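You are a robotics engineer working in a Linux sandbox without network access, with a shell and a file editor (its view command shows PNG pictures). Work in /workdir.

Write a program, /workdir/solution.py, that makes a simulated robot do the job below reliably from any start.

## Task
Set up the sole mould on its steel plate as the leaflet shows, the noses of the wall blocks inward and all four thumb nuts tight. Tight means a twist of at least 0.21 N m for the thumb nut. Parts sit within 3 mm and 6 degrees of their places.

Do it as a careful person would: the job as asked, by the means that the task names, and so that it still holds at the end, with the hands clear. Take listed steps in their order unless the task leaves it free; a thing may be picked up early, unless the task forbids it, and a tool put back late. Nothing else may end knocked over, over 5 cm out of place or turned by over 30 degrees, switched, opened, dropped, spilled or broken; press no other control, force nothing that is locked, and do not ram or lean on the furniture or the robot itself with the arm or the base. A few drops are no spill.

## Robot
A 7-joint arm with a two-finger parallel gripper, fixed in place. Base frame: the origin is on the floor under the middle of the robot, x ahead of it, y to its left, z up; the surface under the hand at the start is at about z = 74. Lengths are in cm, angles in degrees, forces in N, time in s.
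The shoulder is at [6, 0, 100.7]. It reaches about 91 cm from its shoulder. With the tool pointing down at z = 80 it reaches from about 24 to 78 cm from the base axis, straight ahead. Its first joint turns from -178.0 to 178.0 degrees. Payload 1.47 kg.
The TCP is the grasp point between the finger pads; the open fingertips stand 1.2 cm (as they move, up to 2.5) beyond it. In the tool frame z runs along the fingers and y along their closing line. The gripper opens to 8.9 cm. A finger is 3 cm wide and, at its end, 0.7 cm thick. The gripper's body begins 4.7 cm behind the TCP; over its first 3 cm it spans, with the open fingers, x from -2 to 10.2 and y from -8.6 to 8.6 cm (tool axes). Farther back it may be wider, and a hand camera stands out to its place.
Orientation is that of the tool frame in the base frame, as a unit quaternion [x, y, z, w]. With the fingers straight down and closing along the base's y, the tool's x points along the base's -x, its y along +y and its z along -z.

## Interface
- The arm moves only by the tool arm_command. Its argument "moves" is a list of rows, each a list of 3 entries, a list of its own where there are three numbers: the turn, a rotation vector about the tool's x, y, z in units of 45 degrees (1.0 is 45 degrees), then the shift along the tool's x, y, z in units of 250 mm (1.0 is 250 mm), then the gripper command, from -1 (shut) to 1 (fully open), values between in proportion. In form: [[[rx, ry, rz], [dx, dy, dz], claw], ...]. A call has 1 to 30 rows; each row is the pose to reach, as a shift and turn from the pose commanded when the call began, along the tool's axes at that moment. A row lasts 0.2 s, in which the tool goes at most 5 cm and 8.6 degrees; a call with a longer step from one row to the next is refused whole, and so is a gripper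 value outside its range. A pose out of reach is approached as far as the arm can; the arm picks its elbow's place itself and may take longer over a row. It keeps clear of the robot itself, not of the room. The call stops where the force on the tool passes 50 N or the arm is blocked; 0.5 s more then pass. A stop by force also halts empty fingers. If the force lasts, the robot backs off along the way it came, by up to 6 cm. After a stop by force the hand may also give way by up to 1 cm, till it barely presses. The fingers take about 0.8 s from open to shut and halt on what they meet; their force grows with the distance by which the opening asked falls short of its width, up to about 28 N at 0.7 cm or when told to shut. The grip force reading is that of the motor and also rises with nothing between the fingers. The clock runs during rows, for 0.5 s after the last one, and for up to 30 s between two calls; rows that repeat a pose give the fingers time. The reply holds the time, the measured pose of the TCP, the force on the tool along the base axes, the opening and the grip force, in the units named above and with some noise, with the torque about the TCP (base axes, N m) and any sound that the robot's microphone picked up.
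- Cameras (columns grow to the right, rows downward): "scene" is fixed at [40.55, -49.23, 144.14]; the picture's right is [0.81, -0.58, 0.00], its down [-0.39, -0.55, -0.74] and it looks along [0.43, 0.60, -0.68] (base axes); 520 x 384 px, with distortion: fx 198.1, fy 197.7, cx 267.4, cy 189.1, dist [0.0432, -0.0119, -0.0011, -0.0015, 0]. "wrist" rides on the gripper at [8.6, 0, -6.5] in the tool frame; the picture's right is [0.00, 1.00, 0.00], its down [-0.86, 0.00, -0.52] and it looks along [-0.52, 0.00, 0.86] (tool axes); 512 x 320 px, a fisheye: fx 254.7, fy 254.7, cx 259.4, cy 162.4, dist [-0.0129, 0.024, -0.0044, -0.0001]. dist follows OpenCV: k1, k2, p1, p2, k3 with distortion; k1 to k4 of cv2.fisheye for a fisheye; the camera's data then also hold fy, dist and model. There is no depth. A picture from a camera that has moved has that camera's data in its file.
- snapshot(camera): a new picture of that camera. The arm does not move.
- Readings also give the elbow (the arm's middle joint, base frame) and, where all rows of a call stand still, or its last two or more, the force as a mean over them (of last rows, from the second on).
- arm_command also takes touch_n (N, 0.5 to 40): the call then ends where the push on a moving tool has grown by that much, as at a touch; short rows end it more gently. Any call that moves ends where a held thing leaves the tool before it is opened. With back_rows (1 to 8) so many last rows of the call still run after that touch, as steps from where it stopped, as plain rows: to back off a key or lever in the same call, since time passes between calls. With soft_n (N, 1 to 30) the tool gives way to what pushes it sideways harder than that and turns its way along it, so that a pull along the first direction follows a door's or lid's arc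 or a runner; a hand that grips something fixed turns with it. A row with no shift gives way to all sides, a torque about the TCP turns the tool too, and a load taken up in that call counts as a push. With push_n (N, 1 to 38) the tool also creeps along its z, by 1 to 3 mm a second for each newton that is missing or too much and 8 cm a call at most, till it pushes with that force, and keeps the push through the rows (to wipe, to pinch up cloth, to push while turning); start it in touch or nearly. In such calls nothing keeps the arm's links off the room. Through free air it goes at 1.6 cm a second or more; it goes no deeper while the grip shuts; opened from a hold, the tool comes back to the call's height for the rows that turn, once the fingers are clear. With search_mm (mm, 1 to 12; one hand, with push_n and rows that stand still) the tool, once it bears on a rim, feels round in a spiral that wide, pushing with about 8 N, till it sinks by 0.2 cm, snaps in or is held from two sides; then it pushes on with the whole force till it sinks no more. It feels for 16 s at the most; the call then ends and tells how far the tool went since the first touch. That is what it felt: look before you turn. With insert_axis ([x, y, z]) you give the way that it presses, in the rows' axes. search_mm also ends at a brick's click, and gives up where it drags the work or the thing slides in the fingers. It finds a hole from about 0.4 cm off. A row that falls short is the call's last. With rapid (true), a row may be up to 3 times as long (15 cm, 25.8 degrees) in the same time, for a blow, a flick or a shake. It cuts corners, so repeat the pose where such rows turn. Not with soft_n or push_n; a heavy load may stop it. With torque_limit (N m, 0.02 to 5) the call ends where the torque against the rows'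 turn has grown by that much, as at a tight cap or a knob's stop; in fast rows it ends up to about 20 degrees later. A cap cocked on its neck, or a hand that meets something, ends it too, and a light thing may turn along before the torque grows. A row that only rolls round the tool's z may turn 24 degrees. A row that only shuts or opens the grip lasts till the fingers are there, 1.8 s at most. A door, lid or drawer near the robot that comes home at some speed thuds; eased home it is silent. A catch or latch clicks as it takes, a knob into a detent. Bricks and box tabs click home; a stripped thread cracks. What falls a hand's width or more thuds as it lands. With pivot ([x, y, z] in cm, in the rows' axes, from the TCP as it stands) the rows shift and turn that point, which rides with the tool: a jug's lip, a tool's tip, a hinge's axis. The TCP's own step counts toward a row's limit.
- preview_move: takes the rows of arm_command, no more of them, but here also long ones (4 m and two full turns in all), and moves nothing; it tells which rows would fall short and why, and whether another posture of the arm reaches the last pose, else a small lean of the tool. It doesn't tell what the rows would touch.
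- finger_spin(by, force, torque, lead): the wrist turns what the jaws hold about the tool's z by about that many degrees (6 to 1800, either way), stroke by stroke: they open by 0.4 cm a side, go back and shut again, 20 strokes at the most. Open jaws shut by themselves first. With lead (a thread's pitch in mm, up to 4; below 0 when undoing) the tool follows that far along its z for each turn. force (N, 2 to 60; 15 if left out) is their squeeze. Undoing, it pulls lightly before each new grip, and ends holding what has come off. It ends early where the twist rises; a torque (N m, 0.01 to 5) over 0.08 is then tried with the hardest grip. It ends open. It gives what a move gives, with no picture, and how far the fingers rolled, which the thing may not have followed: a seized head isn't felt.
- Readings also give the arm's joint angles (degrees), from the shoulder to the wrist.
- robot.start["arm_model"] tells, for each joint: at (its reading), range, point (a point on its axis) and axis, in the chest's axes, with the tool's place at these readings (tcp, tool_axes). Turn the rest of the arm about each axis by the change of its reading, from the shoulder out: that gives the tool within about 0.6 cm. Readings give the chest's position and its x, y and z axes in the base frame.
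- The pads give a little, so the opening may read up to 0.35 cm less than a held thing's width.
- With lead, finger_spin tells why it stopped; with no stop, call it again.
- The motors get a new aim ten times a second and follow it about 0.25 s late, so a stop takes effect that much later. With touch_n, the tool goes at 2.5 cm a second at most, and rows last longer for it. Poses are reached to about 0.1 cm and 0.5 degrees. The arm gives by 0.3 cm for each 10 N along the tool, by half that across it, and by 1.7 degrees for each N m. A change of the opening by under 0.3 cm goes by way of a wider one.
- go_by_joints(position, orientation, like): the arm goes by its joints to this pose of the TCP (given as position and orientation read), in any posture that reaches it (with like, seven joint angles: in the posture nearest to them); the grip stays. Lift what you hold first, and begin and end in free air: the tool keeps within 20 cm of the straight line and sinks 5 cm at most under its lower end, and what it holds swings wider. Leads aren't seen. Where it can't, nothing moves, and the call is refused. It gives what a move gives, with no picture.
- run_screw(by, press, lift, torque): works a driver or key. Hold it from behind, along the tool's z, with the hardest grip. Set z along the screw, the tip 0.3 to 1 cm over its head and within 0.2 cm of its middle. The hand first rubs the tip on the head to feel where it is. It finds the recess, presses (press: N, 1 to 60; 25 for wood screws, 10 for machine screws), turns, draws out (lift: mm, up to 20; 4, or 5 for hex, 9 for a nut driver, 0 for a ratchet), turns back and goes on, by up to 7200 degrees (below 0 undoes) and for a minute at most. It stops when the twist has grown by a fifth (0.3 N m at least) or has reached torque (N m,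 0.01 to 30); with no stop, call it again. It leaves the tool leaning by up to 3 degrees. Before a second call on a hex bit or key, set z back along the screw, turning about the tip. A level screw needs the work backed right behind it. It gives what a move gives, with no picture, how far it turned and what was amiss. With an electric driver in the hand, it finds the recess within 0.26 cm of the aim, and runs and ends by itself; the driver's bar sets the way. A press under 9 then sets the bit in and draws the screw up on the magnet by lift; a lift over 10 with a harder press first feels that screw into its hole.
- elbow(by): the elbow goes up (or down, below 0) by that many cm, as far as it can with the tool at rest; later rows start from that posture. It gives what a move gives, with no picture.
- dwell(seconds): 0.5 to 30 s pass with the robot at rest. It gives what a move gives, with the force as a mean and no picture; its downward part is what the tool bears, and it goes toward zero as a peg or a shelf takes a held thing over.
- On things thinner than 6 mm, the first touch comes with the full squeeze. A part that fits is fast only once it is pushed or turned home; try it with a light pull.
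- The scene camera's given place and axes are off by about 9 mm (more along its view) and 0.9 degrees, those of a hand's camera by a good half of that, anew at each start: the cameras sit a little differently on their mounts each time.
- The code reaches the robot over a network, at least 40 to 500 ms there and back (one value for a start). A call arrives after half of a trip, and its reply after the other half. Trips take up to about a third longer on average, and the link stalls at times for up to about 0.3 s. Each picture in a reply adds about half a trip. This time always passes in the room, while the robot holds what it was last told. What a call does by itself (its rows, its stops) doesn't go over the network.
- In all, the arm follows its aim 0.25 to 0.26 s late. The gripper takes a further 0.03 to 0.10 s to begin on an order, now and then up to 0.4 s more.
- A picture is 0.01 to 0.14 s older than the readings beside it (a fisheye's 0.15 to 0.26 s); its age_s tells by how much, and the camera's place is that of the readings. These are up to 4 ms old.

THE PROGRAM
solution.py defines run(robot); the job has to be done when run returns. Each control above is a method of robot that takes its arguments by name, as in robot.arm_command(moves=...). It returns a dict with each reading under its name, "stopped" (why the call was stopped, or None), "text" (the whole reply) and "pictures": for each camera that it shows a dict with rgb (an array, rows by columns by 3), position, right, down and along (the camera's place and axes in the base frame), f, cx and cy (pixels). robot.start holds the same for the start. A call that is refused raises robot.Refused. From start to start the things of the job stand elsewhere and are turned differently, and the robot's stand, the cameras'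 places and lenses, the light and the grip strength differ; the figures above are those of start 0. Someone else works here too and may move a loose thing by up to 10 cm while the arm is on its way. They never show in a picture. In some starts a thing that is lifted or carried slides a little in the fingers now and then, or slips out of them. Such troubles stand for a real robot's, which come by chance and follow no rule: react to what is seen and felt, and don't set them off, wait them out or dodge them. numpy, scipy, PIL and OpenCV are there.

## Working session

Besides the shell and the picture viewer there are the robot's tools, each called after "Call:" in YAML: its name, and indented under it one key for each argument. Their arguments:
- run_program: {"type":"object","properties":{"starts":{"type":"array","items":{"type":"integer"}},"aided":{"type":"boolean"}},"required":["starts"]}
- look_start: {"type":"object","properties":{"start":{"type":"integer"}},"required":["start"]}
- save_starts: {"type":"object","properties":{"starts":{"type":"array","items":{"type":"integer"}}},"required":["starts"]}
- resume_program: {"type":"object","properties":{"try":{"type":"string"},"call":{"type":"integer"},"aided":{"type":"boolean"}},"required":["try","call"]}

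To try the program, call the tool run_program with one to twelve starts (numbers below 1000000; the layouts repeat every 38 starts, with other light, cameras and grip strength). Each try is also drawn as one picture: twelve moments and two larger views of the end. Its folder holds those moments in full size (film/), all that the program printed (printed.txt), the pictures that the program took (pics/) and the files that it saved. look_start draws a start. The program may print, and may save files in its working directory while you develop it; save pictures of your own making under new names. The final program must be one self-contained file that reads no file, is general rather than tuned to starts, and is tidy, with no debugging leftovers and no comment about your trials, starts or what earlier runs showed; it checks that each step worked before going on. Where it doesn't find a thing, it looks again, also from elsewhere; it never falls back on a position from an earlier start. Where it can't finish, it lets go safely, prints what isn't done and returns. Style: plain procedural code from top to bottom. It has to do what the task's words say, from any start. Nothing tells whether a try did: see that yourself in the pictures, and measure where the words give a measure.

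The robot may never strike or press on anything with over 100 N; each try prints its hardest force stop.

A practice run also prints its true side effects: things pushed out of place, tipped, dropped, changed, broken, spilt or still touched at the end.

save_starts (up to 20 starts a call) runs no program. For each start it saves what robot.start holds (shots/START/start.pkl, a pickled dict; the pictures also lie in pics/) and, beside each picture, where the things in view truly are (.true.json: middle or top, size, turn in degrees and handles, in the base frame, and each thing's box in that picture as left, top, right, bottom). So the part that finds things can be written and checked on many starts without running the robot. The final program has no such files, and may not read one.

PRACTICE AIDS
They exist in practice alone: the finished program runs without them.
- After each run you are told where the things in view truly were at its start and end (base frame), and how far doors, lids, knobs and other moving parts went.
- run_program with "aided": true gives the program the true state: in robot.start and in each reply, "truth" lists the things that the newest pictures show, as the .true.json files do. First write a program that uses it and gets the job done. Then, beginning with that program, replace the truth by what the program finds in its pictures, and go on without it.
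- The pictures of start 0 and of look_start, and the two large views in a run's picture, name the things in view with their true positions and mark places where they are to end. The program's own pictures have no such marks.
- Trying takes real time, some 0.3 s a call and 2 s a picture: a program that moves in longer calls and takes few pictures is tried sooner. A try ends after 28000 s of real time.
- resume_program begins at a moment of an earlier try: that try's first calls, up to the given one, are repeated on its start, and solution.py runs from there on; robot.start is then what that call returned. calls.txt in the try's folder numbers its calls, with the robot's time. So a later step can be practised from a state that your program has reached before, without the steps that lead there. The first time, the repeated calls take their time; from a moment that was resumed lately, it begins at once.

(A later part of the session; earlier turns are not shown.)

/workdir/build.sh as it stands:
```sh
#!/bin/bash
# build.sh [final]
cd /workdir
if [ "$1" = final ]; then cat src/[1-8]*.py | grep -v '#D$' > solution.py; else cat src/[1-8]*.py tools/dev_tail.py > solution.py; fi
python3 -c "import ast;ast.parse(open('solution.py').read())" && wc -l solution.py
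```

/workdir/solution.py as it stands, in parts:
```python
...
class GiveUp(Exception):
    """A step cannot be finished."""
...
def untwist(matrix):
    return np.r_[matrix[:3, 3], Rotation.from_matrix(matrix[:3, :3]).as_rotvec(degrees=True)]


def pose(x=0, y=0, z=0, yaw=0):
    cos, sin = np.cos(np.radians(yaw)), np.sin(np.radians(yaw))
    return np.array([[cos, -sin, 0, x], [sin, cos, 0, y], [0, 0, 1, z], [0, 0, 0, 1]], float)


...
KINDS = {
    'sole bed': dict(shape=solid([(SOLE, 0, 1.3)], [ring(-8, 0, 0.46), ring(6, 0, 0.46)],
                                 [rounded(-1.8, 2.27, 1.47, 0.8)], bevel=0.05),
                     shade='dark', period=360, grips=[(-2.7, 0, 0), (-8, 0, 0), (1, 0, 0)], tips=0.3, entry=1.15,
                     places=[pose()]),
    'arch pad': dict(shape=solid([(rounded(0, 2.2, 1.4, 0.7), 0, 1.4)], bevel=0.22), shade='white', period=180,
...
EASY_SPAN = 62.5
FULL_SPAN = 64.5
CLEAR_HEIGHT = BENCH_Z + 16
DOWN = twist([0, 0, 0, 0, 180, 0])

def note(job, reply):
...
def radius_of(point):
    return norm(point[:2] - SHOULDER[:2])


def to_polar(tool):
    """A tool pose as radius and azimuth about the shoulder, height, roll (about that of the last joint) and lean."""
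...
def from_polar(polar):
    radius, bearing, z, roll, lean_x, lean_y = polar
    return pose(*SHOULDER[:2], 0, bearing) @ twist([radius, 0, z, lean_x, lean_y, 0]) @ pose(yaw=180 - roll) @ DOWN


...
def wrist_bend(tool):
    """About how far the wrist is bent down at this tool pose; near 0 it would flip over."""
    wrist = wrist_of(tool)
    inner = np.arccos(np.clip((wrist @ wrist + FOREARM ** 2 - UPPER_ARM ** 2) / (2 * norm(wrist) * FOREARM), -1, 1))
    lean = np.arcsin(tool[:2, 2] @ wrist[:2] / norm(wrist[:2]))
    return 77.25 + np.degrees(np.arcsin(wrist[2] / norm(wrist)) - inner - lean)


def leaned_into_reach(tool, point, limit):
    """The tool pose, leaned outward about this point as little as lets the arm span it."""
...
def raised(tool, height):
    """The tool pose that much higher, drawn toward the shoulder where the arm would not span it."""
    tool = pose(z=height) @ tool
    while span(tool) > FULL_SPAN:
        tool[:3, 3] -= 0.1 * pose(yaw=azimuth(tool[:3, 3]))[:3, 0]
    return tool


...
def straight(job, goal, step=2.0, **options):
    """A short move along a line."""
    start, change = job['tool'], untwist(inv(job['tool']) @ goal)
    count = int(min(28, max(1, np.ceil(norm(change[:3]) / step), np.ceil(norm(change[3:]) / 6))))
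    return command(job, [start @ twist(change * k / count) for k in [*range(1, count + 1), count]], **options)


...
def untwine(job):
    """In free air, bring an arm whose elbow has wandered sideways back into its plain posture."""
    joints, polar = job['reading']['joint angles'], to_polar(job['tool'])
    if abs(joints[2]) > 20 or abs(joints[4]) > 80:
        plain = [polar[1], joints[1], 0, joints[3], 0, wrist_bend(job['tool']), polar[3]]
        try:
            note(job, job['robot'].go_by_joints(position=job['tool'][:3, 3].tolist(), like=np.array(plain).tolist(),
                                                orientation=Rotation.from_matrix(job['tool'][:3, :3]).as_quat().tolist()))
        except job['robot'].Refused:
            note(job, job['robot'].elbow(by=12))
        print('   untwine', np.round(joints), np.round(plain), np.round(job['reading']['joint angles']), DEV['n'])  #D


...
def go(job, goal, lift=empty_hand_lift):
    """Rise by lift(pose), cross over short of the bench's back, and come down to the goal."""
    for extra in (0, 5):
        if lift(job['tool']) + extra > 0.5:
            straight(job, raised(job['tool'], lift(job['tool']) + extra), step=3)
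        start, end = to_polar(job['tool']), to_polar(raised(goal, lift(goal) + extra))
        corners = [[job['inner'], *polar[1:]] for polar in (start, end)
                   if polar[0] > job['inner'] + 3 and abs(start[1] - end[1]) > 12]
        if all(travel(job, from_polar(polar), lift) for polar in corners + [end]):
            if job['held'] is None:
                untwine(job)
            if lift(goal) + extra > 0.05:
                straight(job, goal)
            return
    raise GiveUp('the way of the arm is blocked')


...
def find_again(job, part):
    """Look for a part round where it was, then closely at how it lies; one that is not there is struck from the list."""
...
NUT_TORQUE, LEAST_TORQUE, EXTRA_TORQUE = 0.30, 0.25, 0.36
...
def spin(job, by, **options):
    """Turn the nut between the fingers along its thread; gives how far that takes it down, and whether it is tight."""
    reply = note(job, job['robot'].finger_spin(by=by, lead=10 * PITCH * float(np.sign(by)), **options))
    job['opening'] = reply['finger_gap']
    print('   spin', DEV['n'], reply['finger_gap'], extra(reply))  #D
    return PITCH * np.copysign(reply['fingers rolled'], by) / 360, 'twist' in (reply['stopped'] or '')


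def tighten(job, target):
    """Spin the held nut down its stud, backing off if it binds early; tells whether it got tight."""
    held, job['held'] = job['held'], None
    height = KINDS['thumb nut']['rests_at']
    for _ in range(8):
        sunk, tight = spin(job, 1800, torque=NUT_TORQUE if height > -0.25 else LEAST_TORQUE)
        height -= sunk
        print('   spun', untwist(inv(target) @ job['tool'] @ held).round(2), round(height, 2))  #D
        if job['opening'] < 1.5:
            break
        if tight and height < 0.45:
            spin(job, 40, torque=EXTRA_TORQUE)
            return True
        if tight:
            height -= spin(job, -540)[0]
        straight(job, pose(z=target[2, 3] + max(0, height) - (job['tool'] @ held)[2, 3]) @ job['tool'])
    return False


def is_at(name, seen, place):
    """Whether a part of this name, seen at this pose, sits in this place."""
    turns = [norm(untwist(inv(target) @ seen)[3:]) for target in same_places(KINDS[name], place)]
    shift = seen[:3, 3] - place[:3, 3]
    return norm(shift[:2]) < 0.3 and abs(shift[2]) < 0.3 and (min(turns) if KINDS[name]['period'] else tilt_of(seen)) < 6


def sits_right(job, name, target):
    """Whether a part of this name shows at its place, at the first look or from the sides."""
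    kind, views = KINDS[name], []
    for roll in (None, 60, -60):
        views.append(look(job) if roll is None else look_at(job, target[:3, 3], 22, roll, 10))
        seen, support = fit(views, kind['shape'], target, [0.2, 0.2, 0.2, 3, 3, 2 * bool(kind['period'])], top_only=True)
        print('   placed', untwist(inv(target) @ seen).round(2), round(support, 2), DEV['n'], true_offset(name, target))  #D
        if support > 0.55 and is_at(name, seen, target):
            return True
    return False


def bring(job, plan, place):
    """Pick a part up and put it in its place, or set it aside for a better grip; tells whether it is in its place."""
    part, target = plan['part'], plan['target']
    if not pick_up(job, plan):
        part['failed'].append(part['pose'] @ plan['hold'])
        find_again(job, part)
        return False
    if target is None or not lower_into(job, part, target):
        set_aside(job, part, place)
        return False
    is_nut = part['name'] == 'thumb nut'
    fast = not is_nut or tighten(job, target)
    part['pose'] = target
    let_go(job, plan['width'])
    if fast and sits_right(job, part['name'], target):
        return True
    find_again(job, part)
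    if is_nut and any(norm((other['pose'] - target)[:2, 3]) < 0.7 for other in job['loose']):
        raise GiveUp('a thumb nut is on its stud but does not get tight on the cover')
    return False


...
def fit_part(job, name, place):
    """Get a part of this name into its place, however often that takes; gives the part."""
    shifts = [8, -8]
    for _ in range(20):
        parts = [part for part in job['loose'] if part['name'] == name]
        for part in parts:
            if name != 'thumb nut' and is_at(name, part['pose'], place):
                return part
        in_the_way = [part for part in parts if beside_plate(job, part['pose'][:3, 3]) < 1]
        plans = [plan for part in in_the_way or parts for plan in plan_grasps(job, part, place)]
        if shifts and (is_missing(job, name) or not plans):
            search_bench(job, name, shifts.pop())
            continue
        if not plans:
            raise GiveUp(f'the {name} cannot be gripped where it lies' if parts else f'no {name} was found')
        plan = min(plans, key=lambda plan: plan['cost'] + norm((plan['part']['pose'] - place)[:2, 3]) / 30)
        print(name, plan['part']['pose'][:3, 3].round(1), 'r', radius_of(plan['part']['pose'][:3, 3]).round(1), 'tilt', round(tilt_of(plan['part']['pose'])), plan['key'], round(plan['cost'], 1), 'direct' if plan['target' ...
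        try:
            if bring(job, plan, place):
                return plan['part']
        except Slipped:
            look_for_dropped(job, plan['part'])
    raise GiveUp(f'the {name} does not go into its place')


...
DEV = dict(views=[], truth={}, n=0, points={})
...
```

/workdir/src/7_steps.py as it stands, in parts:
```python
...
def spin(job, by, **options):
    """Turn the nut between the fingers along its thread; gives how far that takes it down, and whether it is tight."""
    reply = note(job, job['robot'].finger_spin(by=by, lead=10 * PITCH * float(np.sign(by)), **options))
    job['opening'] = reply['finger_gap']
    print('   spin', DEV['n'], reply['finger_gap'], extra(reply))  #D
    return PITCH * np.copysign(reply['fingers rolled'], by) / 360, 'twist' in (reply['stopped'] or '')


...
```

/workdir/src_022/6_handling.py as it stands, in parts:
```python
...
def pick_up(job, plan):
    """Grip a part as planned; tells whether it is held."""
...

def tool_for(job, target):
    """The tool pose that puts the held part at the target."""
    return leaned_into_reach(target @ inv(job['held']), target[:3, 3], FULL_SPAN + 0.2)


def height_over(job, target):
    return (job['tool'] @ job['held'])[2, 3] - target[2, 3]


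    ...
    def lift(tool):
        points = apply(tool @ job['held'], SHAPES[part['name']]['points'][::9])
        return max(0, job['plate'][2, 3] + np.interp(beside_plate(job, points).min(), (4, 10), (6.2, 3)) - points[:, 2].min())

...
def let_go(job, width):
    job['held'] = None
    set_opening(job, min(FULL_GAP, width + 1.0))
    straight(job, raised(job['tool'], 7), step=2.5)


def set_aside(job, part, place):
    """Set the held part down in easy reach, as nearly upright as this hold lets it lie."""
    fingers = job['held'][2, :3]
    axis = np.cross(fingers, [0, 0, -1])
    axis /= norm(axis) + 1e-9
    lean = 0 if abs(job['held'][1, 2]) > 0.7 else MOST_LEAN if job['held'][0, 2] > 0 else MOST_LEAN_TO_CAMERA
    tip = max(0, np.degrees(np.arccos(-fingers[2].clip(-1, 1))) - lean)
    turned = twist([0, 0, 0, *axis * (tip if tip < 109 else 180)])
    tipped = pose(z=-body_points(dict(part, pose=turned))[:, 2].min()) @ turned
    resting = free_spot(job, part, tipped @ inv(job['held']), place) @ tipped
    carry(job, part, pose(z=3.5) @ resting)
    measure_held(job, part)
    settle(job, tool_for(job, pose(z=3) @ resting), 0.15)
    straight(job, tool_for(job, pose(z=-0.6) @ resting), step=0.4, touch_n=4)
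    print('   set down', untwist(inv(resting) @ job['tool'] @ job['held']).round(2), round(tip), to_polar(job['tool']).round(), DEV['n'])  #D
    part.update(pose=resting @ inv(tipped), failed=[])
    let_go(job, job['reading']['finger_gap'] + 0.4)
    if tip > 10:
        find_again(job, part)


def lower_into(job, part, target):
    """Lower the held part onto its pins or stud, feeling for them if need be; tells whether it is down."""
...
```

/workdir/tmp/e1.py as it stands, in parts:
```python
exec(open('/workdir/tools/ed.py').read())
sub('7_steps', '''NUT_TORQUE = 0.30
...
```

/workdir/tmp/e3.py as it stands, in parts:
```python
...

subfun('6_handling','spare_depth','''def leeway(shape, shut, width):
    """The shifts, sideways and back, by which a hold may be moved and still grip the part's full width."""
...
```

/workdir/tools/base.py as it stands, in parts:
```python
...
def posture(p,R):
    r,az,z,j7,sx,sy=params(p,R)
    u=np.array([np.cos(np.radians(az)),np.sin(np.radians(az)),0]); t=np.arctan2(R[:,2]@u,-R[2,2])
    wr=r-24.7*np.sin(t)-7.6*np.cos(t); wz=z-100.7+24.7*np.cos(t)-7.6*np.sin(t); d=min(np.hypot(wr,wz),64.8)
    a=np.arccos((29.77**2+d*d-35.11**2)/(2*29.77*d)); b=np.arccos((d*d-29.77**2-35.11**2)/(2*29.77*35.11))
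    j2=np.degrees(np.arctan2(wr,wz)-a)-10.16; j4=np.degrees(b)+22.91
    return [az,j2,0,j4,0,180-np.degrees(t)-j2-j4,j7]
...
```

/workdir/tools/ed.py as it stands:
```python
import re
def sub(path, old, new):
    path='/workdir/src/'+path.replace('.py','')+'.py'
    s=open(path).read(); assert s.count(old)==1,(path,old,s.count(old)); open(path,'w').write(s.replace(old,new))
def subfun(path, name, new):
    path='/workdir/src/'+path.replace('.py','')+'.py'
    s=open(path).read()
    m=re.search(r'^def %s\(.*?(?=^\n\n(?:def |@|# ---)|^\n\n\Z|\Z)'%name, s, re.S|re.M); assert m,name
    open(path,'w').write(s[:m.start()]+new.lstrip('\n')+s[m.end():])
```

```bash
cd /workdir && cat > tmp/e2.py <<'EOF'
exec(open('/workdir/tools/ed.py').read())
sub('4_motion', '''FULL_SPAN = 64.5
''', '''FULL_SPAN = 64.5
STRAIGHT_ELBOW = 18
''')
sub('4_motion', '''    """In free air, bring an arm whose elbow has wandered sideways back into its plain posture."""
    joints, polar = job['reading']['joint angles'], to_polar(job['tool'])
    if abs(joints[2]) > 20 or abs(joints[4]) > 80:
        plain = [polar[1], joints[1], 0, joints[3], 0, wrist_bend(job['tool']), polar[3]]
''', '''    """In free air, bring an arm whose elbow has wandered sideways or past straight back into its plain posture."""
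    joints, polar = job['reading']['joint angles'], to_polar(job['tool'])
    if abs(joints[2]) > 20 or joints[3] < STRAIGHT_ELBOW or abs(joints[4]) > 80:
        plain = [polar[1], joints[1], 0, max(joints[3], 2 * STRAIGHT_ELBOW), 0, wrist_bend(job['tool']), polar[3]]
''')
sub('4_motion', '''        start, end = to_polar(job['tool']), to_polar(raised(goal, lift(goal) + extra))
''', '''        if job['reading']['joint angles'][3] < STRAIGHT_ELBOW:
            untwine(job)
        start, end = to_polar(job['tool']), to_polar(raised(goal, lift(goal) + extra))
''')
subfun('6_handling', 'tool_for', '''
def tool_for(job, part, target):
    """The tool pose that puts the held part at the target; for spinning a nut the arm needs some bend to spare."""
    limit = FULL_SPAN - 0.4 if part['name'] == 'thumb nut' else FULL_SPAN + 0.2
    return leaned_into_reach(target @ inv(job['held']), target[:3, 3], limit)
''')
s=open('/workdir/src/6_handling.py').read()
s=s.replace('tool_for(job, target)','tool_for(job, part, target)').replace('tool_for(job, pose(','tool_for(job, part, pose(')
open('/workdir/src/6_handling.py','w').write(s)
sub('6_handling', '''    part.update(pose=resting @ inv(tipped), failed=[])
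''', '''    if height_over(job, resting) > 1 and not job['reading']['stopped']:
        raise GiveUp(f"the arm cannot set the {part['name']} down")
    part.update(pose=resting @ inv(tipped), failed=[])
''')
subfun('7_steps', 'tighten', '''
def tighten(job, target):
    """Spin the held nut down its stud, backing off if it binds early; tells whether it got tight."""
    height = min(KINDS['thumb nut']['rests_at'], height_over(job, target))
    held, job['held'] = job['held'], None
    for _ in range(8):
        sunk, tight = spin(job, 1800, torque=NUT_TORQUE if height > -0.25 else LEAST_TORQUE)
        height -= sunk
        print('   spun', untwist(inv(target) @ job['tool'] @ held).round(2), round(height, 2))  #D
        if job['opening'] < 1.5:
            return False
        if tight and height < 0.45:
            spin(job, 40, torque=EXTRA_TORQUE)
            return True
        if tight:
            height -= spin(job, -540)[0]
        straight(job, pose(z=target[2, 3] + max(0, height) - (job['tool'] @ held)[2, 3]) @ job['tool'])
    raise GiveUp('a thumb nut turns on its stud but does not get tight')
''')
sub('7_steps', '''def sits_right(''', '''def is_on_stud(part, place):
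    return part['name'] == 'thumb nut' and part['pose'][2, 2] > 0.99 and norm((part['pose'] - place)[:2, 3]) < 0.4


def sits_right(''')
subfun('7_steps', 'bring', '''
def bring(job, plan, place):
    """Pick a part up and put it in its place, or set it aside for a better grip."""
    part, target = plan['part'], plan['target']
    if not pick_up(job, plan):
        part['failed'].append(part['pose'] @ plan['hold'])
        find_again(job, part)
    elif target is None or not (is_on_stud(part, place) or lower_into(job, part, target)):
        set_aside(job, part, place)
    else:
        job['tight'] = part['name'] == 'thumb nut' and tighten(job, target)
        part['pose'] = target
        let_go(job, plan['width'])
        if not sits_right(job, part['name'], target):
            find_again(job, part)
''')
sub('7_steps', '''    shifts = [8, -8]
''', '''    shifts, job['tight'] = [8, -8], False
''')
sub('7_steps', '''            if name != 'thumb nut' and is_at(name, part['pose'], place):
                return part
''', '''            if is_at(name, part['pose'], place) and (name != 'thumb nut' or job['tight']):
                return part
            if is_on_stud(part, place):
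                part['pose'] = pose(z=(part['pose'] - place)[2, 3]) @ place
''')
sub('7_steps', '''            if bring(job, plan, place):
                return plan['part']
''', '''            bring(job, plan, place)
''')
sub('7_steps', '''    for _ in range(20):
        parts''', '''    for _ in range(21):
        parts''')
EOF
python3 tmp/e2.py && grep -n "tool_for" src/*.py tools/*.py | cut -c1-140
cat > tools/flip.py <<'EOF'

_map_bench = map_bench
def map_bench(job):
    _map_bench(job)
    far = max(job['to do'][-4:], key=lambda s: radius_of((job['plate'] @ s[1])[:3, 3]))
    side = lambda s: s[1][1, 3] == far[1][1, 3]
    job['to do'][:] = [s for s in job['to do'][-6:-4] if side(s)] + [s for s in job['to do'][-4:] if side(s) and s is not far] + [far]
    for like4 in (0, -3):
        goal = raised(from_polar([75, 40, 92, 0, 0, 0]), 0)
        go(job, goal); j = job['reading']['joint angles']
        try:
            note(job, job['robot'].go_by_joints(position=job['tool'][:3, 3].tolist(), like=[j[0], j[1] + 20, 0, like4, 0, j[5] + 16, j[6]], orientation=Rotation.from_matrix(job['tool'][:3, :3]).as_quat().tolist()))
        except Exception as e: print('refused', e)
        print('FLIP', np.round(j), np.round(job['reading']['joint angles']))
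        goal = from_polar([50, 20, 92, 0, 0, 0]); go(job, goal)
        print('FLIP after', np.round(job['reading']['joint angles']), untwist(inv(goal) @ job['tool']).round(1))
_tighten = tighten
def tighten(job, target):
    if len(job['to do']) == 2 and not DEV.get('once'):
        DEV['once'] = 1
        job['held'] = None
        spin(job, 700, torque=0.3)
        print('HALF')
        return False
    return _tighten(job, target)
EOF
./build.sh && cat tools/flip.py >> solution.py
```

```text
src/6_handling.py:220:def tool_for(job, part, target):
src/6_handling.py:236:    go(job, tool_for(job, part, target), lift)
src/6_handling.py:257:    settle(job, tool_for(job, part, pose(z=3) @ resting), 0.15)
src/6_handling.py:258:    straight(job, tool_for(job, part, pose(z=-0.6) @ resting), step=0.4, touch_n=4)
src/6_handling.py:276:        settle(job, tool_for(job, part, pose(z=entry + 0.2) @ target))
src/6_handling.py:278:        straight(job, tool_for(job, part, pose(z=rest - 0.3) @ target), step=0.2, soft_n=1.5, touch_n=5 if rest else 1
tools/far.py:7:def tool_for(job, target):
1499 solution.py
```

Call:
run_program:
  starts: [157,195,233]
  aided: true

```text
start 157: the program ran to its end; ended at 1835 s after 597 calls; force stops 0; side effects: none; picture: runs/026_start157/film.png
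truly, at the start (base frame, cm): mould plate middle [53.2, 44.6, 77.1], turned 125.0 degrees; sole bed middle [42.5, 28.7, 74.6], turned 136.0 degrees; arch pad middle [7.5, 73.7, 74.7], turned -86.0 degrees; heel pad middle [29.2, 72.4, 75.4], turned -138.0 degrees; toe pad middle [84.0, 27.2, 75.4], turned -138.0 degrees; red wall block middle [76.5, 6.6, 75.4], turned 21.0 degrees; blue wall block middle [67.2, -2.1, 75.4], turned 143.0 degrees; green wall block middle [65.0, 4.5, 75.4], turned -49.0 degrees; slotted cover middle [62.5, 18.7, 75.4], turned 47.0 degrees; red wall block middle [17.3, 60.0, 75.4], turned -115.0 degrees; blue wall block middle [12.9, 53.1, 75.4], turned 46.0 degrees; green wall block middle [6.0, 63.6, 75.4], turned 164.0 degrees; slotted cover middle [32.5, 59.7, 75.4], turned 45.0 degrees; thumb nut middle [33.1, 41.8, 74.7], turned -38.0 degrees; thumb nut middle [27.0, 45.1, 74.7], turned -35.0 degrees; thumb nut middle [59.9, 1.1, 74.7], turned 171.0 degrees
truly, at the end (base frame, cm): mould plate middle [52.7, 43.7, 77.1], turned 121.0 degrees; sole bed middle [42.5, 28.7, 74.6], turned 136.0 degrees; arch pad middle [7.5, 73.7, 74.7], turned -86.0 degrees; heel pad middle [29.2, 72.4, 75.4], turned -138.0 degrees; toe pad middle [84.0, 27.2, 75.4], turned -138.0 degrees; red wall block middle [76.5, 6.6, 75.4], turned 21.0 degrees; blue wall block middle [67.2, -2.1, 75.4], turned 143.0 degrees; green wall block middle [65.0, 4.5, 75.4], turned -49.0 degrees; slotted cover middle [62.5, 18.7, 75.4], turned 47.0 degrees; red wall block middle [17.3, 60.0, 75.4], turned -115.0 degrees; blue wall block middle [12.9, 53.1, 75.4], turned 46.0 degrees; green wall block middle [6.0, 63.6, 75.4], turned 164.0 degrees; slotted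 cover middle [58.6, 47.3, 78.6], turned 121.0 degrees; thumb nut middle [63.2, 39.8, 80.3], turned -57.0 degrees; thumb nut middle [27.0, 45.1, 74.7], turned -35.0 degrees; thumb nut middle [59.9, 1.1, 74.7], turned 171.0 degrees
Stopped: the thumb nut does not go into its place. Not fitted: thumb nut, thumb nut.
real 2253 s, cpu 922 s, 597 calls

start 195: the program ran to its end; ended at 577 s after 137 calls; force stops 0; side effects: none; picture: runs/026_start195/film.png
truly, at the start (base frame, cm): mould plate middle [53.2, 44.6, 77.1], turned 125.0 degrees; sole bed middle [42.5, 28.7, 74.6], turned 136.0 degrees; arch pad middle [7.5, 73.7, 74.7], turned -86.0 degrees; heel pad middle [29.2, 72.4, 75.4], turned -138.0 degrees; toe pad middle [84.0, 27.2, 75.4], turned -138.0 degrees; red wall block middle [76.5, 6.6, 75.4], turned 21.0 degrees; blue wall block middle [67.2, -2.1, 75.4], turned 143.0 degrees; green wall block middle [65.0, 4.5, 75.4], turned -49.0 degrees; slotted cover middle [62.5, 18.7, 75.4], turned 47.0 degrees; red wall block middle [17.3, 60.0, 75.4], turned -115.0 degrees; blue wall block middle [12.9, 53.1, 75.4], turned 46.0 degrees; green wall block middle [6.0, 63.6, 75.4], turned 164.0 degrees; slotted cover middle [32.5, 59.7, 75.4], turned 45.0 degrees; thumb nut middle [33.1, 41.8, 74.7], turned -38.0 degrees; thumb nut middle [27.0, 45.1, 74.7], turned -35.0 degrees; thumb nut middle [59.9, 1.1, 74.7], turned 171.0 degrees
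truly, at the end (base frame, cm): mould plate middle [53.2, 44.6, 77.1], turned 125.0 degrees; sole bed middle [42.5, 28.7, 74.6], turned 136.0 degrees; arch pad middle [7.5, 73.7, 74.7], turned -86.0 degrees; heel pad middle [29.2, 72.4, 75.4], turned -138.0 degrees; toe pad middle [84.0, 27.2, 75.4], turned -138.0 degrees; red wall block middle [76.5, 6.6, 75.4], turned 21.0 degrees; blue wall block middle [67.2, -2.1, 75.4], turned 143.0 degrees; green wall block middle [65.0, 4.5, 75.4], turned -49.0 degrees; slotted cover middle [62.5, 18.7, 75.4], turned 47.0 degrees; red wall block middle [17.3, 60.0, 75.4], turned -115.0 degrees; blue wall block middle [12.9, 53.1, 75.4], turned 46.0 degrees; green wall block middle [6.0, 63.6, 75.4], turned 164.0 degrees; slotted cover middle [59.0, 48.5, 78.6], turned 124.0 degrees; thumb nut middle [63.9, 41.3, 79.8], turned -63.0 degrees; thumb nut middle [53.9, 55.8, 79.8], turned -58.0 degrees; thumb nut middle [59.9, 1.1, 74.7], turned 171.0 degrees
The mould is set up and its four thumb nuts are tight.
real 873 s, cpu 127 s, 137 calls

start 233: the program ran to its end; ended at 2043 s after 607 calls; force stops 0; side effects: none; picture: runs/026_start233/film.png
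truly, at the start (base frame, cm): mould plate middle [53.2, 44.6, 77.1], turned 125.0 degrees; sole bed middle [42.5, 28.7, 74.6], turned 136.0 degrees; arch pad middle [7.5, 73.7, 74.7], turned -86.0 degrees; heel pad middle [29.2, 72.4, 75.4], turned -138.0 degrees; toe pad middle [84.0, 27.2, 75.4], turned -138.0 degrees; red wall block middle [76.5, 6.6, 75.4], turned 21.0 degrees; blue wall block middle [67.2, -2.1, 75.4], turned 143.0 degrees; green wall block middle [65.0, 4.5, 75.4], turned -49.0 degrees; slotted cover middle [62.5, 18.7, 75.4], turned 47.0 degrees; red wall block middle [17.3, 60.0, 75.4], turned -115.0 degrees; blue wall block middle [12.9, 53.1, 75.4], turned 46.0 degrees; green wall block middle [6.0, 63.6, 75.4], turned 164.0 degrees; slotted cover middle [32.5, 59.7, 75.4], turned 45.0 degrees; thumb nut middle [33.1, 41.8, 74.7], turned -38.0 degrees; thumb nut middle [27.0, 45.1, 74.7], turned -35.0 degrees; thumb nut middle [59.9, 1.1, 74.7], turned 171.0 degrees
truly, at the end (base frame, cm): mould plate middle [52.5, 43.5, 77.1], turned 121.0 degrees; sole bed middle [42.5, 28.7, 74.6], turned 136.0 degrees; arch pad middle [7.5, 73.7, 74.7], turned -86.0 degrees; heel pad middle [29.2, 72.4, 75.4], turned -138.0 degrees; toe pad middle [84.0, 27.2, 75.4], turned -138.0 degrees; red wall block middle [76.5, 6.6, 75.4], turned 21.0 degrees; blue wall block middle [67.2, -2.1, 75.4], turned 143.0 degrees; green wall block middle [65.0, 4.5, 75.4], turned -49.0 degrees; slotted cover middle [62.5, 18.7, 75.4], turned 47.0 degrees; red wall block middle [17.3, 60.0, 75.4], turned -115.0 degrees; blue wall block middle [12.9, 53.1, 75.4], turned 46.0 degrees; green wall block middle [6.0, 63.6, 75.4], turned 164.0 degrees; slotted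 cover middle [58.5, 46.9, 78.6], turned 121.0 degrees; thumb nut middle [63.0, 39.5, 80.3], turned 0.0 degrees; thumb nut middle [27.0, 45.1, 74.7], turned -35.0 degrees; thumb nut middle [59.9, 1.1, 74.7], turned 171.0 degrees
Stopped: the thumb nut does not go into its place. Not fitted: thumb nut, thumb nut.
real 2282 s, cpu 908 s, 607 calls
```

```bash
cd /workdir; for s in 157 233 195; do echo "## $s"; grep -vE "FIND|ANYHOW|LOOSE|PLATE" runs/026_start$s/log.txt | awk '/FLIP/{print} /HALF/{f=1} f' | sed 's/mean force: \[[^]]*\] \///; s/the twist at the wrist rose to the torque asked for/TIGHT/; s/fingers rolled//' | cut -c1-160 | head -26; done; grep -h -A1 "FLIP \[" runs/026_start195/log.txt | cut -c1-200
```

```text
## 157
FLIP [ 36.  59.  13.  36. -11.  86.   3.] [40. 74.  0.  7. -0. 99.  0.]
FLIP after [  9.   9.  11. 114.  -2.  57.   1.] [ 0.2  0.  -0.1  0.1  0.2 -0.4]
FLIP [ 35.  60.  15.  34. -13.  87.   4.] [40. 71.  0. 12. -1. 97.  1.]
FLIP after [ 17.   8.   3. 115.  -0.  56.   0.] [0.  0.  0.  0.1 0.2 0.1]
HALF
   placed [-0.12  0.23  0.23  0.13 -0.14  0.  ] 0.76 92 TRUE [-0.  -0.   0.6] yaw 0 tilt 0
thumb nut [64.  41.3 79. ] r 71.2 tilt 0 ((0, 0, 90), 0, 0, 0, 0) -2.1 direct 92
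   measure [0.02 0.22 0.  ] [0.79, 0.42] 94 TRUE [ 0.  -0.2  0.6] yaw 0 tilt 0
   measure [0.03 0.18 0.  ] [0.61, 0.31] 96 TRUE [-0.  -0.4  0.6] yaw 0 tilt 0
   at grasp [-0.   -0.09 -0.06  0.14 -0.08 -0.06] None
   held [-0.24 -0.   -0.01 -0.29  0.15  0.06] 0.4 101 2.76 2.7 TRUE [ 0.6 -0.  -0.6] yaw 0 tilt 0
  #103 STOP arm_command stopped in row 2: the arm was blocked; the commanded pose is now the measured one
  #104 STOP arm_command stopped in row 4: the held thing left the tool; the commanded pose is now the measured one
   SLIPPED [-8.8 -6.1 14.1] 104 stopped in row 4: the held thing left the tool; the commanded pose is now the measured one
   untwine [  25.   50.   22.   56.  -18.   75. -101.] [  36.   50.    0.   56.    0.   73. -109.] [  35.   49.    2.   56.   -1.   74. -108.] 114
   untwine [ 50.  53. -32.  55.  26.  76.  98.] [ 34.  53.   0.  55.   0.  73. 109.] [ 35.  49.  -2.  55.   2.  74. 108.] 119
   FOUND thumb nut [63.4 40.1 80.3] tilt 3 0.94 120 TRUE [ 0.  -0.1  0. ] yaw 0 tilt 0
thumb nut [63.4 40.1 79.5] r 70.1 tilt 3 ((0, 0, 135), 180, 0, 0, 0) 12.0 fetch 120
   measure [ 0.01 -0.04  0.  ] [0.97] 122 TRUE [ 0.  -0.1  0. ] yaw 0 tilt 0
   measure [0.03 0.03 0.  ] [0.91] 124 TRUE [ 0.  -0.1  0. ] yaw 0 tilt 0
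   at grasp [-0.01 -0.08 -0.03 -0.08 -0.11 -0.27] None
   held [-0.06  0.04  0.05  0.08  0.11  0.27] 0.9 127 2.58 2.69 TRUE [-0.  -0.1 -0.1] yaw 0 tilt 0
  #128 STOP arm_command stopped in row 2: the held thing left the tool; the commanded pose is now the measured one
   SLIPPED [-9.5 -6.   6.7] 128 stopped in row 2: the held thing left the tool; the commanded pose is now the measured one
   untwine [ 23.  42.  26.  71. -21.  61. -55.] [ 39.  42.   0.  71.   0.  59. -66.] [ 39.  40.   1.  71.  -2.  59. -64.] 136
   untwine [ 48.  52. -27.  54.  22.  76. 100.] [ 34.  52.   0.  54.   0.  74. 109.] [ 35.  50.  -2.  54.   1.  74. 108.] 143
## 233
FLIP [37. 59. 10. 35. -8. 86.  3.] [40. 73. -0.  9.  1. 98.  0.]
FLIP after [ 14.   8.   7. 114.  -1.  57.   1.] [ 0.1 -0.  -0.2 -0.   0.2 -0. ]
FLIP [ 35.  56.  12.  41. -10.  84.   3.] [ 40.  75.   0.   6.  -0. 100.   0.]
FLIP after [  7.   9.  14. 115.  -2.  57.   2.] [-0.  -0.1 -0.1  0.1 -0.1 -0.2]
HALF
   placed [-0.17  0.15  0.18 -0.01 -0.37 -0.  ] 0.76 92 TRUE [-0.1 -0.1  0.5] yaw 0 tilt 0
thumb nut [64.  41.2 79. ] r 71.2 tilt 0 ((0, 0, 90), 0, 0, 0, 0) -2.2 direct 92
   measure [0.04 0.18 0.  ] [0.89, 0.43] 94 TRUE [ 0.1 -0.1  0.5] yaw 0 tilt 0
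   measure [-0.03  0.26  0.  ] [0.58, 0.25] 96 TRUE [ 0.1 -0.4  0.5] yaw 0 tilt 0
   at grasp [ 0.07  0.03  0.05 -0.25  0.04  0.16] None
   held [-0.18  0.06 -0.   -0.33 -0.1  -0.05] 0.52 101 2.77 2.7 TRUE [ 0.5 -0.1 -0.5] yaw 0 tilt 0
  #103 STOP arm_command stopped in row 2: the arm was blocked; the commanded pose is now the measured one
  #104 STOP arm_command stopped in row 4: the held thing left the tool; the commanded pose is now the measured one
   SLIPPED [-8.7 -5.7 12.6] 104 stopped in row 4: the held thing left the tool; the commanded pose is now the measured one
   untwine [  24.   51.   23.   55.  -18.   75. -101.] [  36.   51.    0.   55.    0.   73. -109.] [  35.   49.    2.   55.   -2.   74. -108.] 114
   untwine [ 49.  52. -32.  56.  26.  76.  98.] [ 34.  52.   0.  56.   0.  73. 109.] [ 35.  49.  -3.  56.   3.  73. 108.] 119
   FOUND thumb nut [63.3 40.  80.3] tilt 2 0.89 120 TRUE [-0.   0.   0.1] yaw 0 tilt 0
thumb nut [63.4 40.  79.5] r 69.9 tilt 2 ((0, 0, 135), 0, 0, 0, 0) 12.0 fetch 120
   measure [ 0.01 -0.02  0.  ] [0.9] 122 TRUE [-0.   0.1  0.1] yaw 0 tilt 0
   measure [-0.04  0.02  0.  ] [0.86] 124 TRUE [0.  0.1 0.1] yaw 0 tilt 0
   at grasp [ 0.03 -0.03 -0.04  0.21 -0.09  0.12] None
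   held [-0.13  0.05  0.07 -0.21  0.09 -0.12] 0.82 127 2.82 2.69 TRUE [ 0.  -0.1 -0. ] yaw 0 tilt 0
  #128 STOP arm_command stopped in row 2: the held thing left the tool; the commanded pose is now the measured one
   SLIPPED [-9.5 -5.8  6.5] 128 stopped in row 2: the held thing left the tool; the commanded pose is now the measured one
   untwine [ 23.  42.  26.  72. -20.  60. -55.] [ 40.  42.   0.  72.   0.  58. -65.] [ 39.  39.   1.  72.  -1.  58. -65.] 136
   untwine [ 48.  51. -27.  56.  22.  75. 100.] [ 34.  51.   0.  56.   0.  73. 109.] [ 35.  49.  -3.  56.   2.  73. 108.] 143
## 195
FLIP [37. 58. 10. 37. -9. 85.  3.] [40. 73. -0.  9.  0. 98.  0.]
FLIP after [ 14.   9.   6. 114.  -1.  57.   0.] [ 0.1  0.3  0.   0.1 -0.1 -0.3]
FLIP [ 36.  58.  12.  37. -10.  85.   3.] [40. 73.  1.  9. -1. 98.  0.]
FLIP after [ 14.   8.   6. 115.  -1.  57.   1.] [ 0.  -0.  -0.   0.1  0.1 -0. ]
HALF
   placed [-0.15  0.22  0.21 -0.24 -0.44 -0.  ] 0.76 94 TRUE [-0.  -0.   0.6] yaw 0 tilt 0
thumb nut [63.9 41.3 79. ] r 71.1 tilt 0 ((0, 0, 90), 0, 0, 0, 0) -2.0 direct 94
   measure [0.07 0.2  0.  ] [0.77, 0.37] 96 TRUE [-0.  -0.2  0.6] yaw 0 tilt 0
   measure [-0.08  0.18  0.  ] [0.76, 0.31] 98 TRUE [ 0.1 -0.4  0.6] yaw 0 tilt 0
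   at grasp [ 0.05 -0.03 -0.13  0.15  0.29 -0.17] None
   held [-0.14  0.02 -0.04  0.   -0.    0.17] 0.55 103 2.74 2.7 TRUE [ 0.5 -0.1 -0.6] yaw 0 tilt 0
   spin 104 4.11  : 1060.0 / strokes: 7
   spun [   0.09   -0.1    -0.22    0.4     0.73 -160.8 ] -0.38
   spin 106 4.2  : 428.0 / strokes: 5 / stopped: TIGHT
   spun [  0.08   0.02  -0.21   0.77  -0.24 -28.38] -0.52
   spin 107 3.92  : 1.0 / strokes: 2 / stopped: TIGHT
   placed [ 0.04 -0.01 -0.02 -0.89 -0.09  0.  ] 0.94 110 TRUE [0.  0.  0.1] yaw 0 tilt 0
thumb nut [27. 45. 74.] r 49.7 tilt 0 ((0, 0, 105), 180, 0, 0, 0) -4.4 direct 110
   measure [-0.04 -0.02 -0.  ] [0.76, 0.49] 114 TRUE [-0.  0. -0.] yaw 0 tilt 0
   measure [ 0.05 -0.02 -0.  ] [0.82, 0.33] 116 TRUE [-0.1  0.  -0. ] yaw 0 tilt 0
   at grasp [ 0.08 -0.05  0.01 -0.05  0.1   0.09] None
   held [-0.03  0.01 -0.01  0.05 -0.1   0.06] 0.87 119 2.81 2.69 TRUE [ 0.1 -0.1 -0.1] yaw 0 tilt 0
   hold 0.83 [-0.02  0.57] 0.87 123 2.81 TRUE [ 0.1  0.  -0.1] yaw 0 tilt 5
   hover [ 0.08 -0.06  1.35  4.76  1.27 -0.21]
   down [-0.03  0.05  0.77  4.45  0.86 -0.21] [-1.5, -1.7, 3.6] 127
   spin 128 4.21  : 1060.0 / strokes: 7
FLIP [37. 58. 10. 37. -9. 85.  3.] [40. 73. -0.  9.  0. 98.  0.]
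   untwine [40. 73. -0.  9.  0. 98.  0.] [40. 73.  0. 36.  0. 85.  0.] [36. 58. 11. 38. -9. 85.  3.] 46
--
FLIP [ 36.  58.  12.  37. -10.  85.   3.] [40. 73.  1.  9. -1. 98.  0.]
   untwine [40. 73.  1.  9. -1. 98.  0.] [40. 73.  0. 36.  0. 85.  0.] [36. 58. 11. 38. -9. 85.  3.] 50
```

```bash
cd /workdir && cat > tmp/e3.py <<'EOF'
exec(open('/workdir/tools/ed.py').read())
subfun('7_steps', 'bring', '''
def bring(job, plan, place):
    """Pick a part up and put it in its place, or set it aside for a better grip. A nut on its stud is not lifted."""
    part, target = plan['part'], plan['target']
    on_stud = is_on_stud(part, place)
    if not pick_up(job, plan):
        part['failed'].append(part['pose'] @ plan['hold'])
        find_again(job, part)
    elif on_stud or target is not None and lower_into(job, part, target):
        job['fast'] = part['name'] != 'thumb nut' or tighten(job, place)
        part['pose'] = place if on_stud else target
        let_go(job, plan['width'])
        if not job['fast'] or not sits_right(job, part['name'], part['pose']):
            find_again(job, part)
    else:
        set_aside(job, part, place)
''')
sub('7_steps', "shifts, job['tight'] = [8, -8], False", "shifts, job['fast'] = [8, -8], name != 'thumb nut'")
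sub('7_steps', "if is_at(name, part['pose'], place) and (name != 'thumb nut' or job['tight']):", "if job['fast'] and is_at(name, part['pose'], place):")
sub('7_steps', "norm((part['pose'] - place)[:2, 3]) < 0.4", "norm((part['pose'] - place)[:2, 3]) < 0.7")
sub('7_steps', "part['pose'][2, 2] > 0.99 and", "part['pose'][2, 2] > 0.98 and")
sub('7_steps', "if tight and height < 0.45:", "if tight and height < 0.3:")
EOF
python3 tmp/e3.py && sed -n '1,60p' src/7_steps.py | grep -v '#D$' | sed -n '1,36p'
cat > tools/half.py <<'EOF'

_map_bench = map_bench
def map_bench(job):
    _map_bench(job)
    far = max(job['to do'][-4:], key=lambda s: radius_of((job['plate'] @ s[1])[:3, 3]))
    side = lambda s: s[1][1, 3] == far[1][1, 3]
    job['to do'][:] = [s for s in job['to do'][-6:-4] if side(s)] + [s for s in job['to do'][-4:] if side(s) and s is not far] + [far]
_tighten = tighten
def tighten(job, target):
    if not DEV.get(('once', len(job['to do']))):
        DEV['once', len(job['to do'])] = 1
        job['held'] = None
        spin(job, 400 * len(job['to do']), torque=0.3)
        print('HALF')
        return False
    return _tighten(job, target)
_bring = bring
def bring(job, plan, place):
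    DEV['brings'] = DEV.get('brings', 0) + 1
    if DEV['brings'] > 8: raise SystemError('dev attempts')
    return _bring(job, plan, place)
EOF
./build.sh && cat tools/half.py >> solution.py
```

```text
# ---------------------------------------------------------------- the job

# Twists for the nuts in N m: the one that ends the spin, one that will do for fingers that slip, and a last try for more.
NUT_TORQUE, LEAST_TORQUE, EXTRA_TORQUE = 0.30, 0.25, 0.36
PITCH = 0.125


def spin(job, by, **options):
    """Turn the nut between the fingers along its thread; gives how far that takes it down, and whether it is tight."""
    reply = note(job, job['robot'].finger_spin(by=by, lead=10 * PITCH * float(np.sign(by)), **options))
    job['opening'] = reply['finger_gap']
    return PITCH * np.copysign(reply['fingers rolled'], by) / 360, 'twist' in (reply['stopped'] or '')


def tighten(job, target):
    """Spin the held nut down its stud, backing off if it binds early; tells whether it got tight."""
    height = min(KINDS['thumb nut']['rests_at'], height_over(job, target))
    held, job['held'] = job['held'], None
    for _ in range(8):
        sunk, tight = spin(job, 1800, torque=NUT_TORQUE if height > -0.25 else LEAST_TORQUE)
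        height -= sunk
        if job['opening'] < 1.5:
            return False
        if tight and height < 0.3:
            spin(job, 40, torque=EXTRA_TORQUE)
            return True
        if tight:
            height -= spin(job, -540)[0]
        straight(job, pose(z=target[2, 3] + max(0, height) - (job['tool'] @ held)[2, 3]) @ job['tool'])
    raise GiveUp('a thumb nut turns on its stud but does not get tight')


def is_at(name, seen, place):
    """Whether a part of this name, seen at this pose, sits in this place."""
    turns = [norm(untwist(inv(target) @ seen)[3:]) for target in same_places(KINDS[name], place)]
    shift = seen[:3, 3] - place[:3, 3]
1500 solution.py
```

Call:
run_program:
  starts: [157,233,90]
  aided: true

```text
start 157: the program ran to its end; ended at 984 s after 277 calls; force stops 0; side effects: none; picture: runs/027_start157/film.png
truly, at the start (base frame, cm): mould plate middle [53.2, 44.6, 77.1], turned 125.0 degrees; sole bed middle [42.5, 28.7, 74.6], turned 136.0 degrees; arch pad middle [7.5, 73.7, 74.7], turned -86.0 degrees; heel pad middle [29.2, 72.4, 75.4], turned -138.0 degrees; toe pad middle [84.0, 27.2, 75.4], turned -138.0 degrees; red wall block middle [76.5, 6.6, 75.4], turned 21.0 degrees; blue wall block middle [67.2, -2.1, 75.4], turned 143.0 degrees; green wall block middle [65.0, 4.5, 75.4], turned -49.0 degrees; slotted cover middle [62.5, 18.7, 75.4], turned 47.0 degrees; red wall block middle [17.3, 60.0, 75.4], turned -115.0 degrees; blue wall block middle [12.9, 53.1, 75.4], turned 46.0 degrees; green wall block middle [6.0, 63.6, 75.4], turned 164.0 degrees; slotted cover middle [32.5, 59.7, 75.4], turned 45.0 degrees; thumb nut middle [33.1, 41.8, 74.7], turned -38.0 degrees; thumb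 nut middle [27.0, 45.1, 74.7], turned -35.0 degrees; thumb nut middle [59.9, 1.1, 74.7], turned 171.0 degrees
truly, at the end (base frame, cm): mould plate middle [53.2, 44.6, 77.1], turned 125.0 degrees; sole bed middle [42.5, 28.7, 74.6], turned 136.0 degrees; arch pad middle [7.5, 73.7, 74.7], turned -86.0 degrees; heel pad middle [29.2, 72.4, 75.4], turned -138.0 degrees; toe pad middle [84.0, 27.2, 75.4], turned -138.0 degrees; red wall block middle [76.5, 6.6, 75.4], turned 21.0 degrees; blue wall block middle [67.2, -2.1, 75.4], turned 143.0 degrees; green wall block middle [65.0, 4.5, 75.4], turned -49.0 degrees; slotted cover middle [62.5, 18.7, 75.4], turned 47.0 degrees; red wall block middle [17.3, 60.0, 75.4], turned -115.0 degrees; blue wall block middle [12.9, 53.1, 75.4], turned 46.0 degrees; green wall block middle [6.0, 63.6, 75.4], turned 164.0 degrees; slotted cover middle [51.7, 53.2, 75.8], turned 120.0 degrees; thumb nut middle [33.1, 41.8, 74.7], turned -38.0 degrees; thumb nut middle [27.0, 45.1, 74.7], turned -35.0 degrees; thumb nut middle [59.9, 1.1, 74.7], turned 171.0 degrees
Stopped: dev attempts. Not fitted: slotted cover, thumb nut, thumb nut.
real 1086 s, cpu 583 s, 277 calls

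start 233: the program ran to its end; ended at 815 s after 193 calls; force stops 0; side effects: none; picture: runs/027_start233/film.png
truly, at the start (base frame, cm): mould plate middle [53.2, 44.6, 77.1], turned 125.0 degrees; sole bed middle [42.5, 28.7, 74.6], turned 136.0 degrees; arch pad middle [7.5, 73.7, 74.7], turned -86.0 degrees; heel pad middle [29.2, 72.4, 75.4], turned -138.0 degrees; toe pad middle [84.0, 27.2, 75.4], turned -138.0 degrees; red wall block middle [76.5, 6.6, 75.4], turned 21.0 degrees; blue wall block middle [67.2, -2.1, 75.4], turned 143.0 degrees; green wall block middle [65.0, 4.5, 75.4], turned -49.0 degrees; slotted cover middle [62.5, 18.7, 75.4], turned 47.0 degrees; red wall block middle [17.3, 60.0, 75.4], turned -115.0 degrees; blue wall block middle [12.9, 53.1, 75.4], turned 46.0 degrees; green wall block middle [6.0, 63.6, 75.4], turned 164.0 degrees; slotted cover middle [32.5, 59.7, 75.4], turned 45.0 degrees; thumb nut middle [33.1, 41.8, 74.7], turned -38.0 degrees; thumb nut middle [27.0, 45.1, 74.7], turned -35.0 degrees; thumb nut middle [59.9, 1.1, 74.7], turned 171.0 degrees
truly, at the end (base frame, cm): mould plate middle [53.2, 44.6, 77.1], turned 125.0 degrees; sole bed middle [42.5, 28.7, 74.6], turned 136.0 degrees; arch pad middle [7.5, 73.7, 74.7], turned -86.0 degrees; heel pad middle [29.2, 72.4, 75.4], turned -138.0 degrees; toe pad middle [84.0, 27.2, 75.4], turned -138.0 degrees; red wall block middle [76.5, 6.6, 75.4], turned 21.0 degrees; blue wall block middle [67.2, -2.1, 75.4], turned 143.0 degrees; green wall block middle [65.0, 4.5, 75.4], turned -49.0 degrees; slotted cover middle [62.5, 18.7, 75.4], turned 47.0 degrees; red wall block middle [17.3, 60.0, 75.4], turned -115.0 degrees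; blue wall block middle [12.9, 53.1, 75.4], turned 46.0 degrees; green wall block middle [6.0, 63.6, 75.4], turned 164.0 degrees; slotted cover middle [58.9, 48.5, 78.6], turned 125.0 degrees; thumb nut middle [63.9, 41.3, 79.8], turned -66.0 degrees; thumb nut middle [53.9, 55.8, 79.8], turned -164.0 degrees; thumb nut middle [59.9, 1.1, 74.7], turned 171.0 degrees
The mould is set up and its four thumb nuts are tight.
real 752 s, cpu 184 s, 193 calls

start 90: the program ran to its end; ended at 701 s after 168 calls; force stops 0; side effects: none; picture: runs/027_start90/film.png
truly, at the start (base frame, cm): mould plate middle [55.2, 9.7, 77.1], turned -98.0 degrees; sole bed middle [35.3, 11.0, 74.6], turned 95.0 degrees; arch pad middle [38.6, 29.9, 74.7], turned 2.0 degrees; heel pad middle [60.0, 44.7, 75.4], turned 140.0 degrees; toe pad middle [75.1, -18.4, 75.4], turned -38.0 degrees; red wall block middle [53.5, -44.0, 75.4], turned 135.0 degrees; blue wall block middle [63.4, -41.5, 75.4], turned 171.0 degrees; green wall block middle [39.1, -17.0, 75.4], turned -91.0 degrees; slotted cover middle [53.8, -18.1, 75.4], turned -16.0 degrees; red wall block middle [49.0, 49.2, 75.4], turned -144.0 degrees; blue wall block middle [41.5, 61.4, 75.4], turned -43.0 degrees; green wall block middle [33.8, 49.1, 75.4], turned 31.0 degrees; slotted cover middle [53.0, 32.2, 75.4], turned 3.0 degrees; thumb nut middle [42.2, 42.8, 74.7], turned -128.0 degrees; thumb nut middle [37.6, 36.2, 74.7], turned -147.0 degrees; thumb nut middle [36.5, -5.1, 74.7], turned -49.0 degrees
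truly, at the end (base frame, cm): mould plate middle [55.2, 9.7, 77.1], turned -98.0 degrees; sole bed middle [35.3, 11.0, 74.6], turned 95.0 degrees; arch pad middle [38.6, 29.9, 74.7], turned 2.0 degrees; heel pad middle [60.0, 44.7, 75.4], turned 140.0 degrees; toe pad middle [75.1, -18.4, 75.4], turned -38.0 degrees; red wall block middle [53.5, -44.0, 75.4], turned 135.0 degrees; blue wall block middle [63.4, -41.5, 75.4], turned 171.0 degrees; green wall block middle [39.1, -17.0, 75.4], turned -91.0 degrees; slotted cover middle [53.8, -18.1, 75.4], turned -16.0 degrees; red wall block middle [49.0, 49.2, 75.4], turned -144.0 degrees; blue wall block middle [41.5, 61.4, 75.4], turned -43.0 degrees; green wall block middle [33.8, 49.1, 75.4], turned 31.0 degrees; slotted cover middle [62.1, 8.8, 78.6], turned 82.0 degrees; thumb nut middle [42.2, 42.8, 74.7], turned -128.0 degrees; thumb nut middle [63.3, 17.4, 79.8], turned 179.0 degrees; thumb nut middle [60.9, 0.0, 79.8], turned -77.0 degrees
The mould is set up and its four thumb nuts are tight.
real 669 s, cpu 166 s, 168 calls
```

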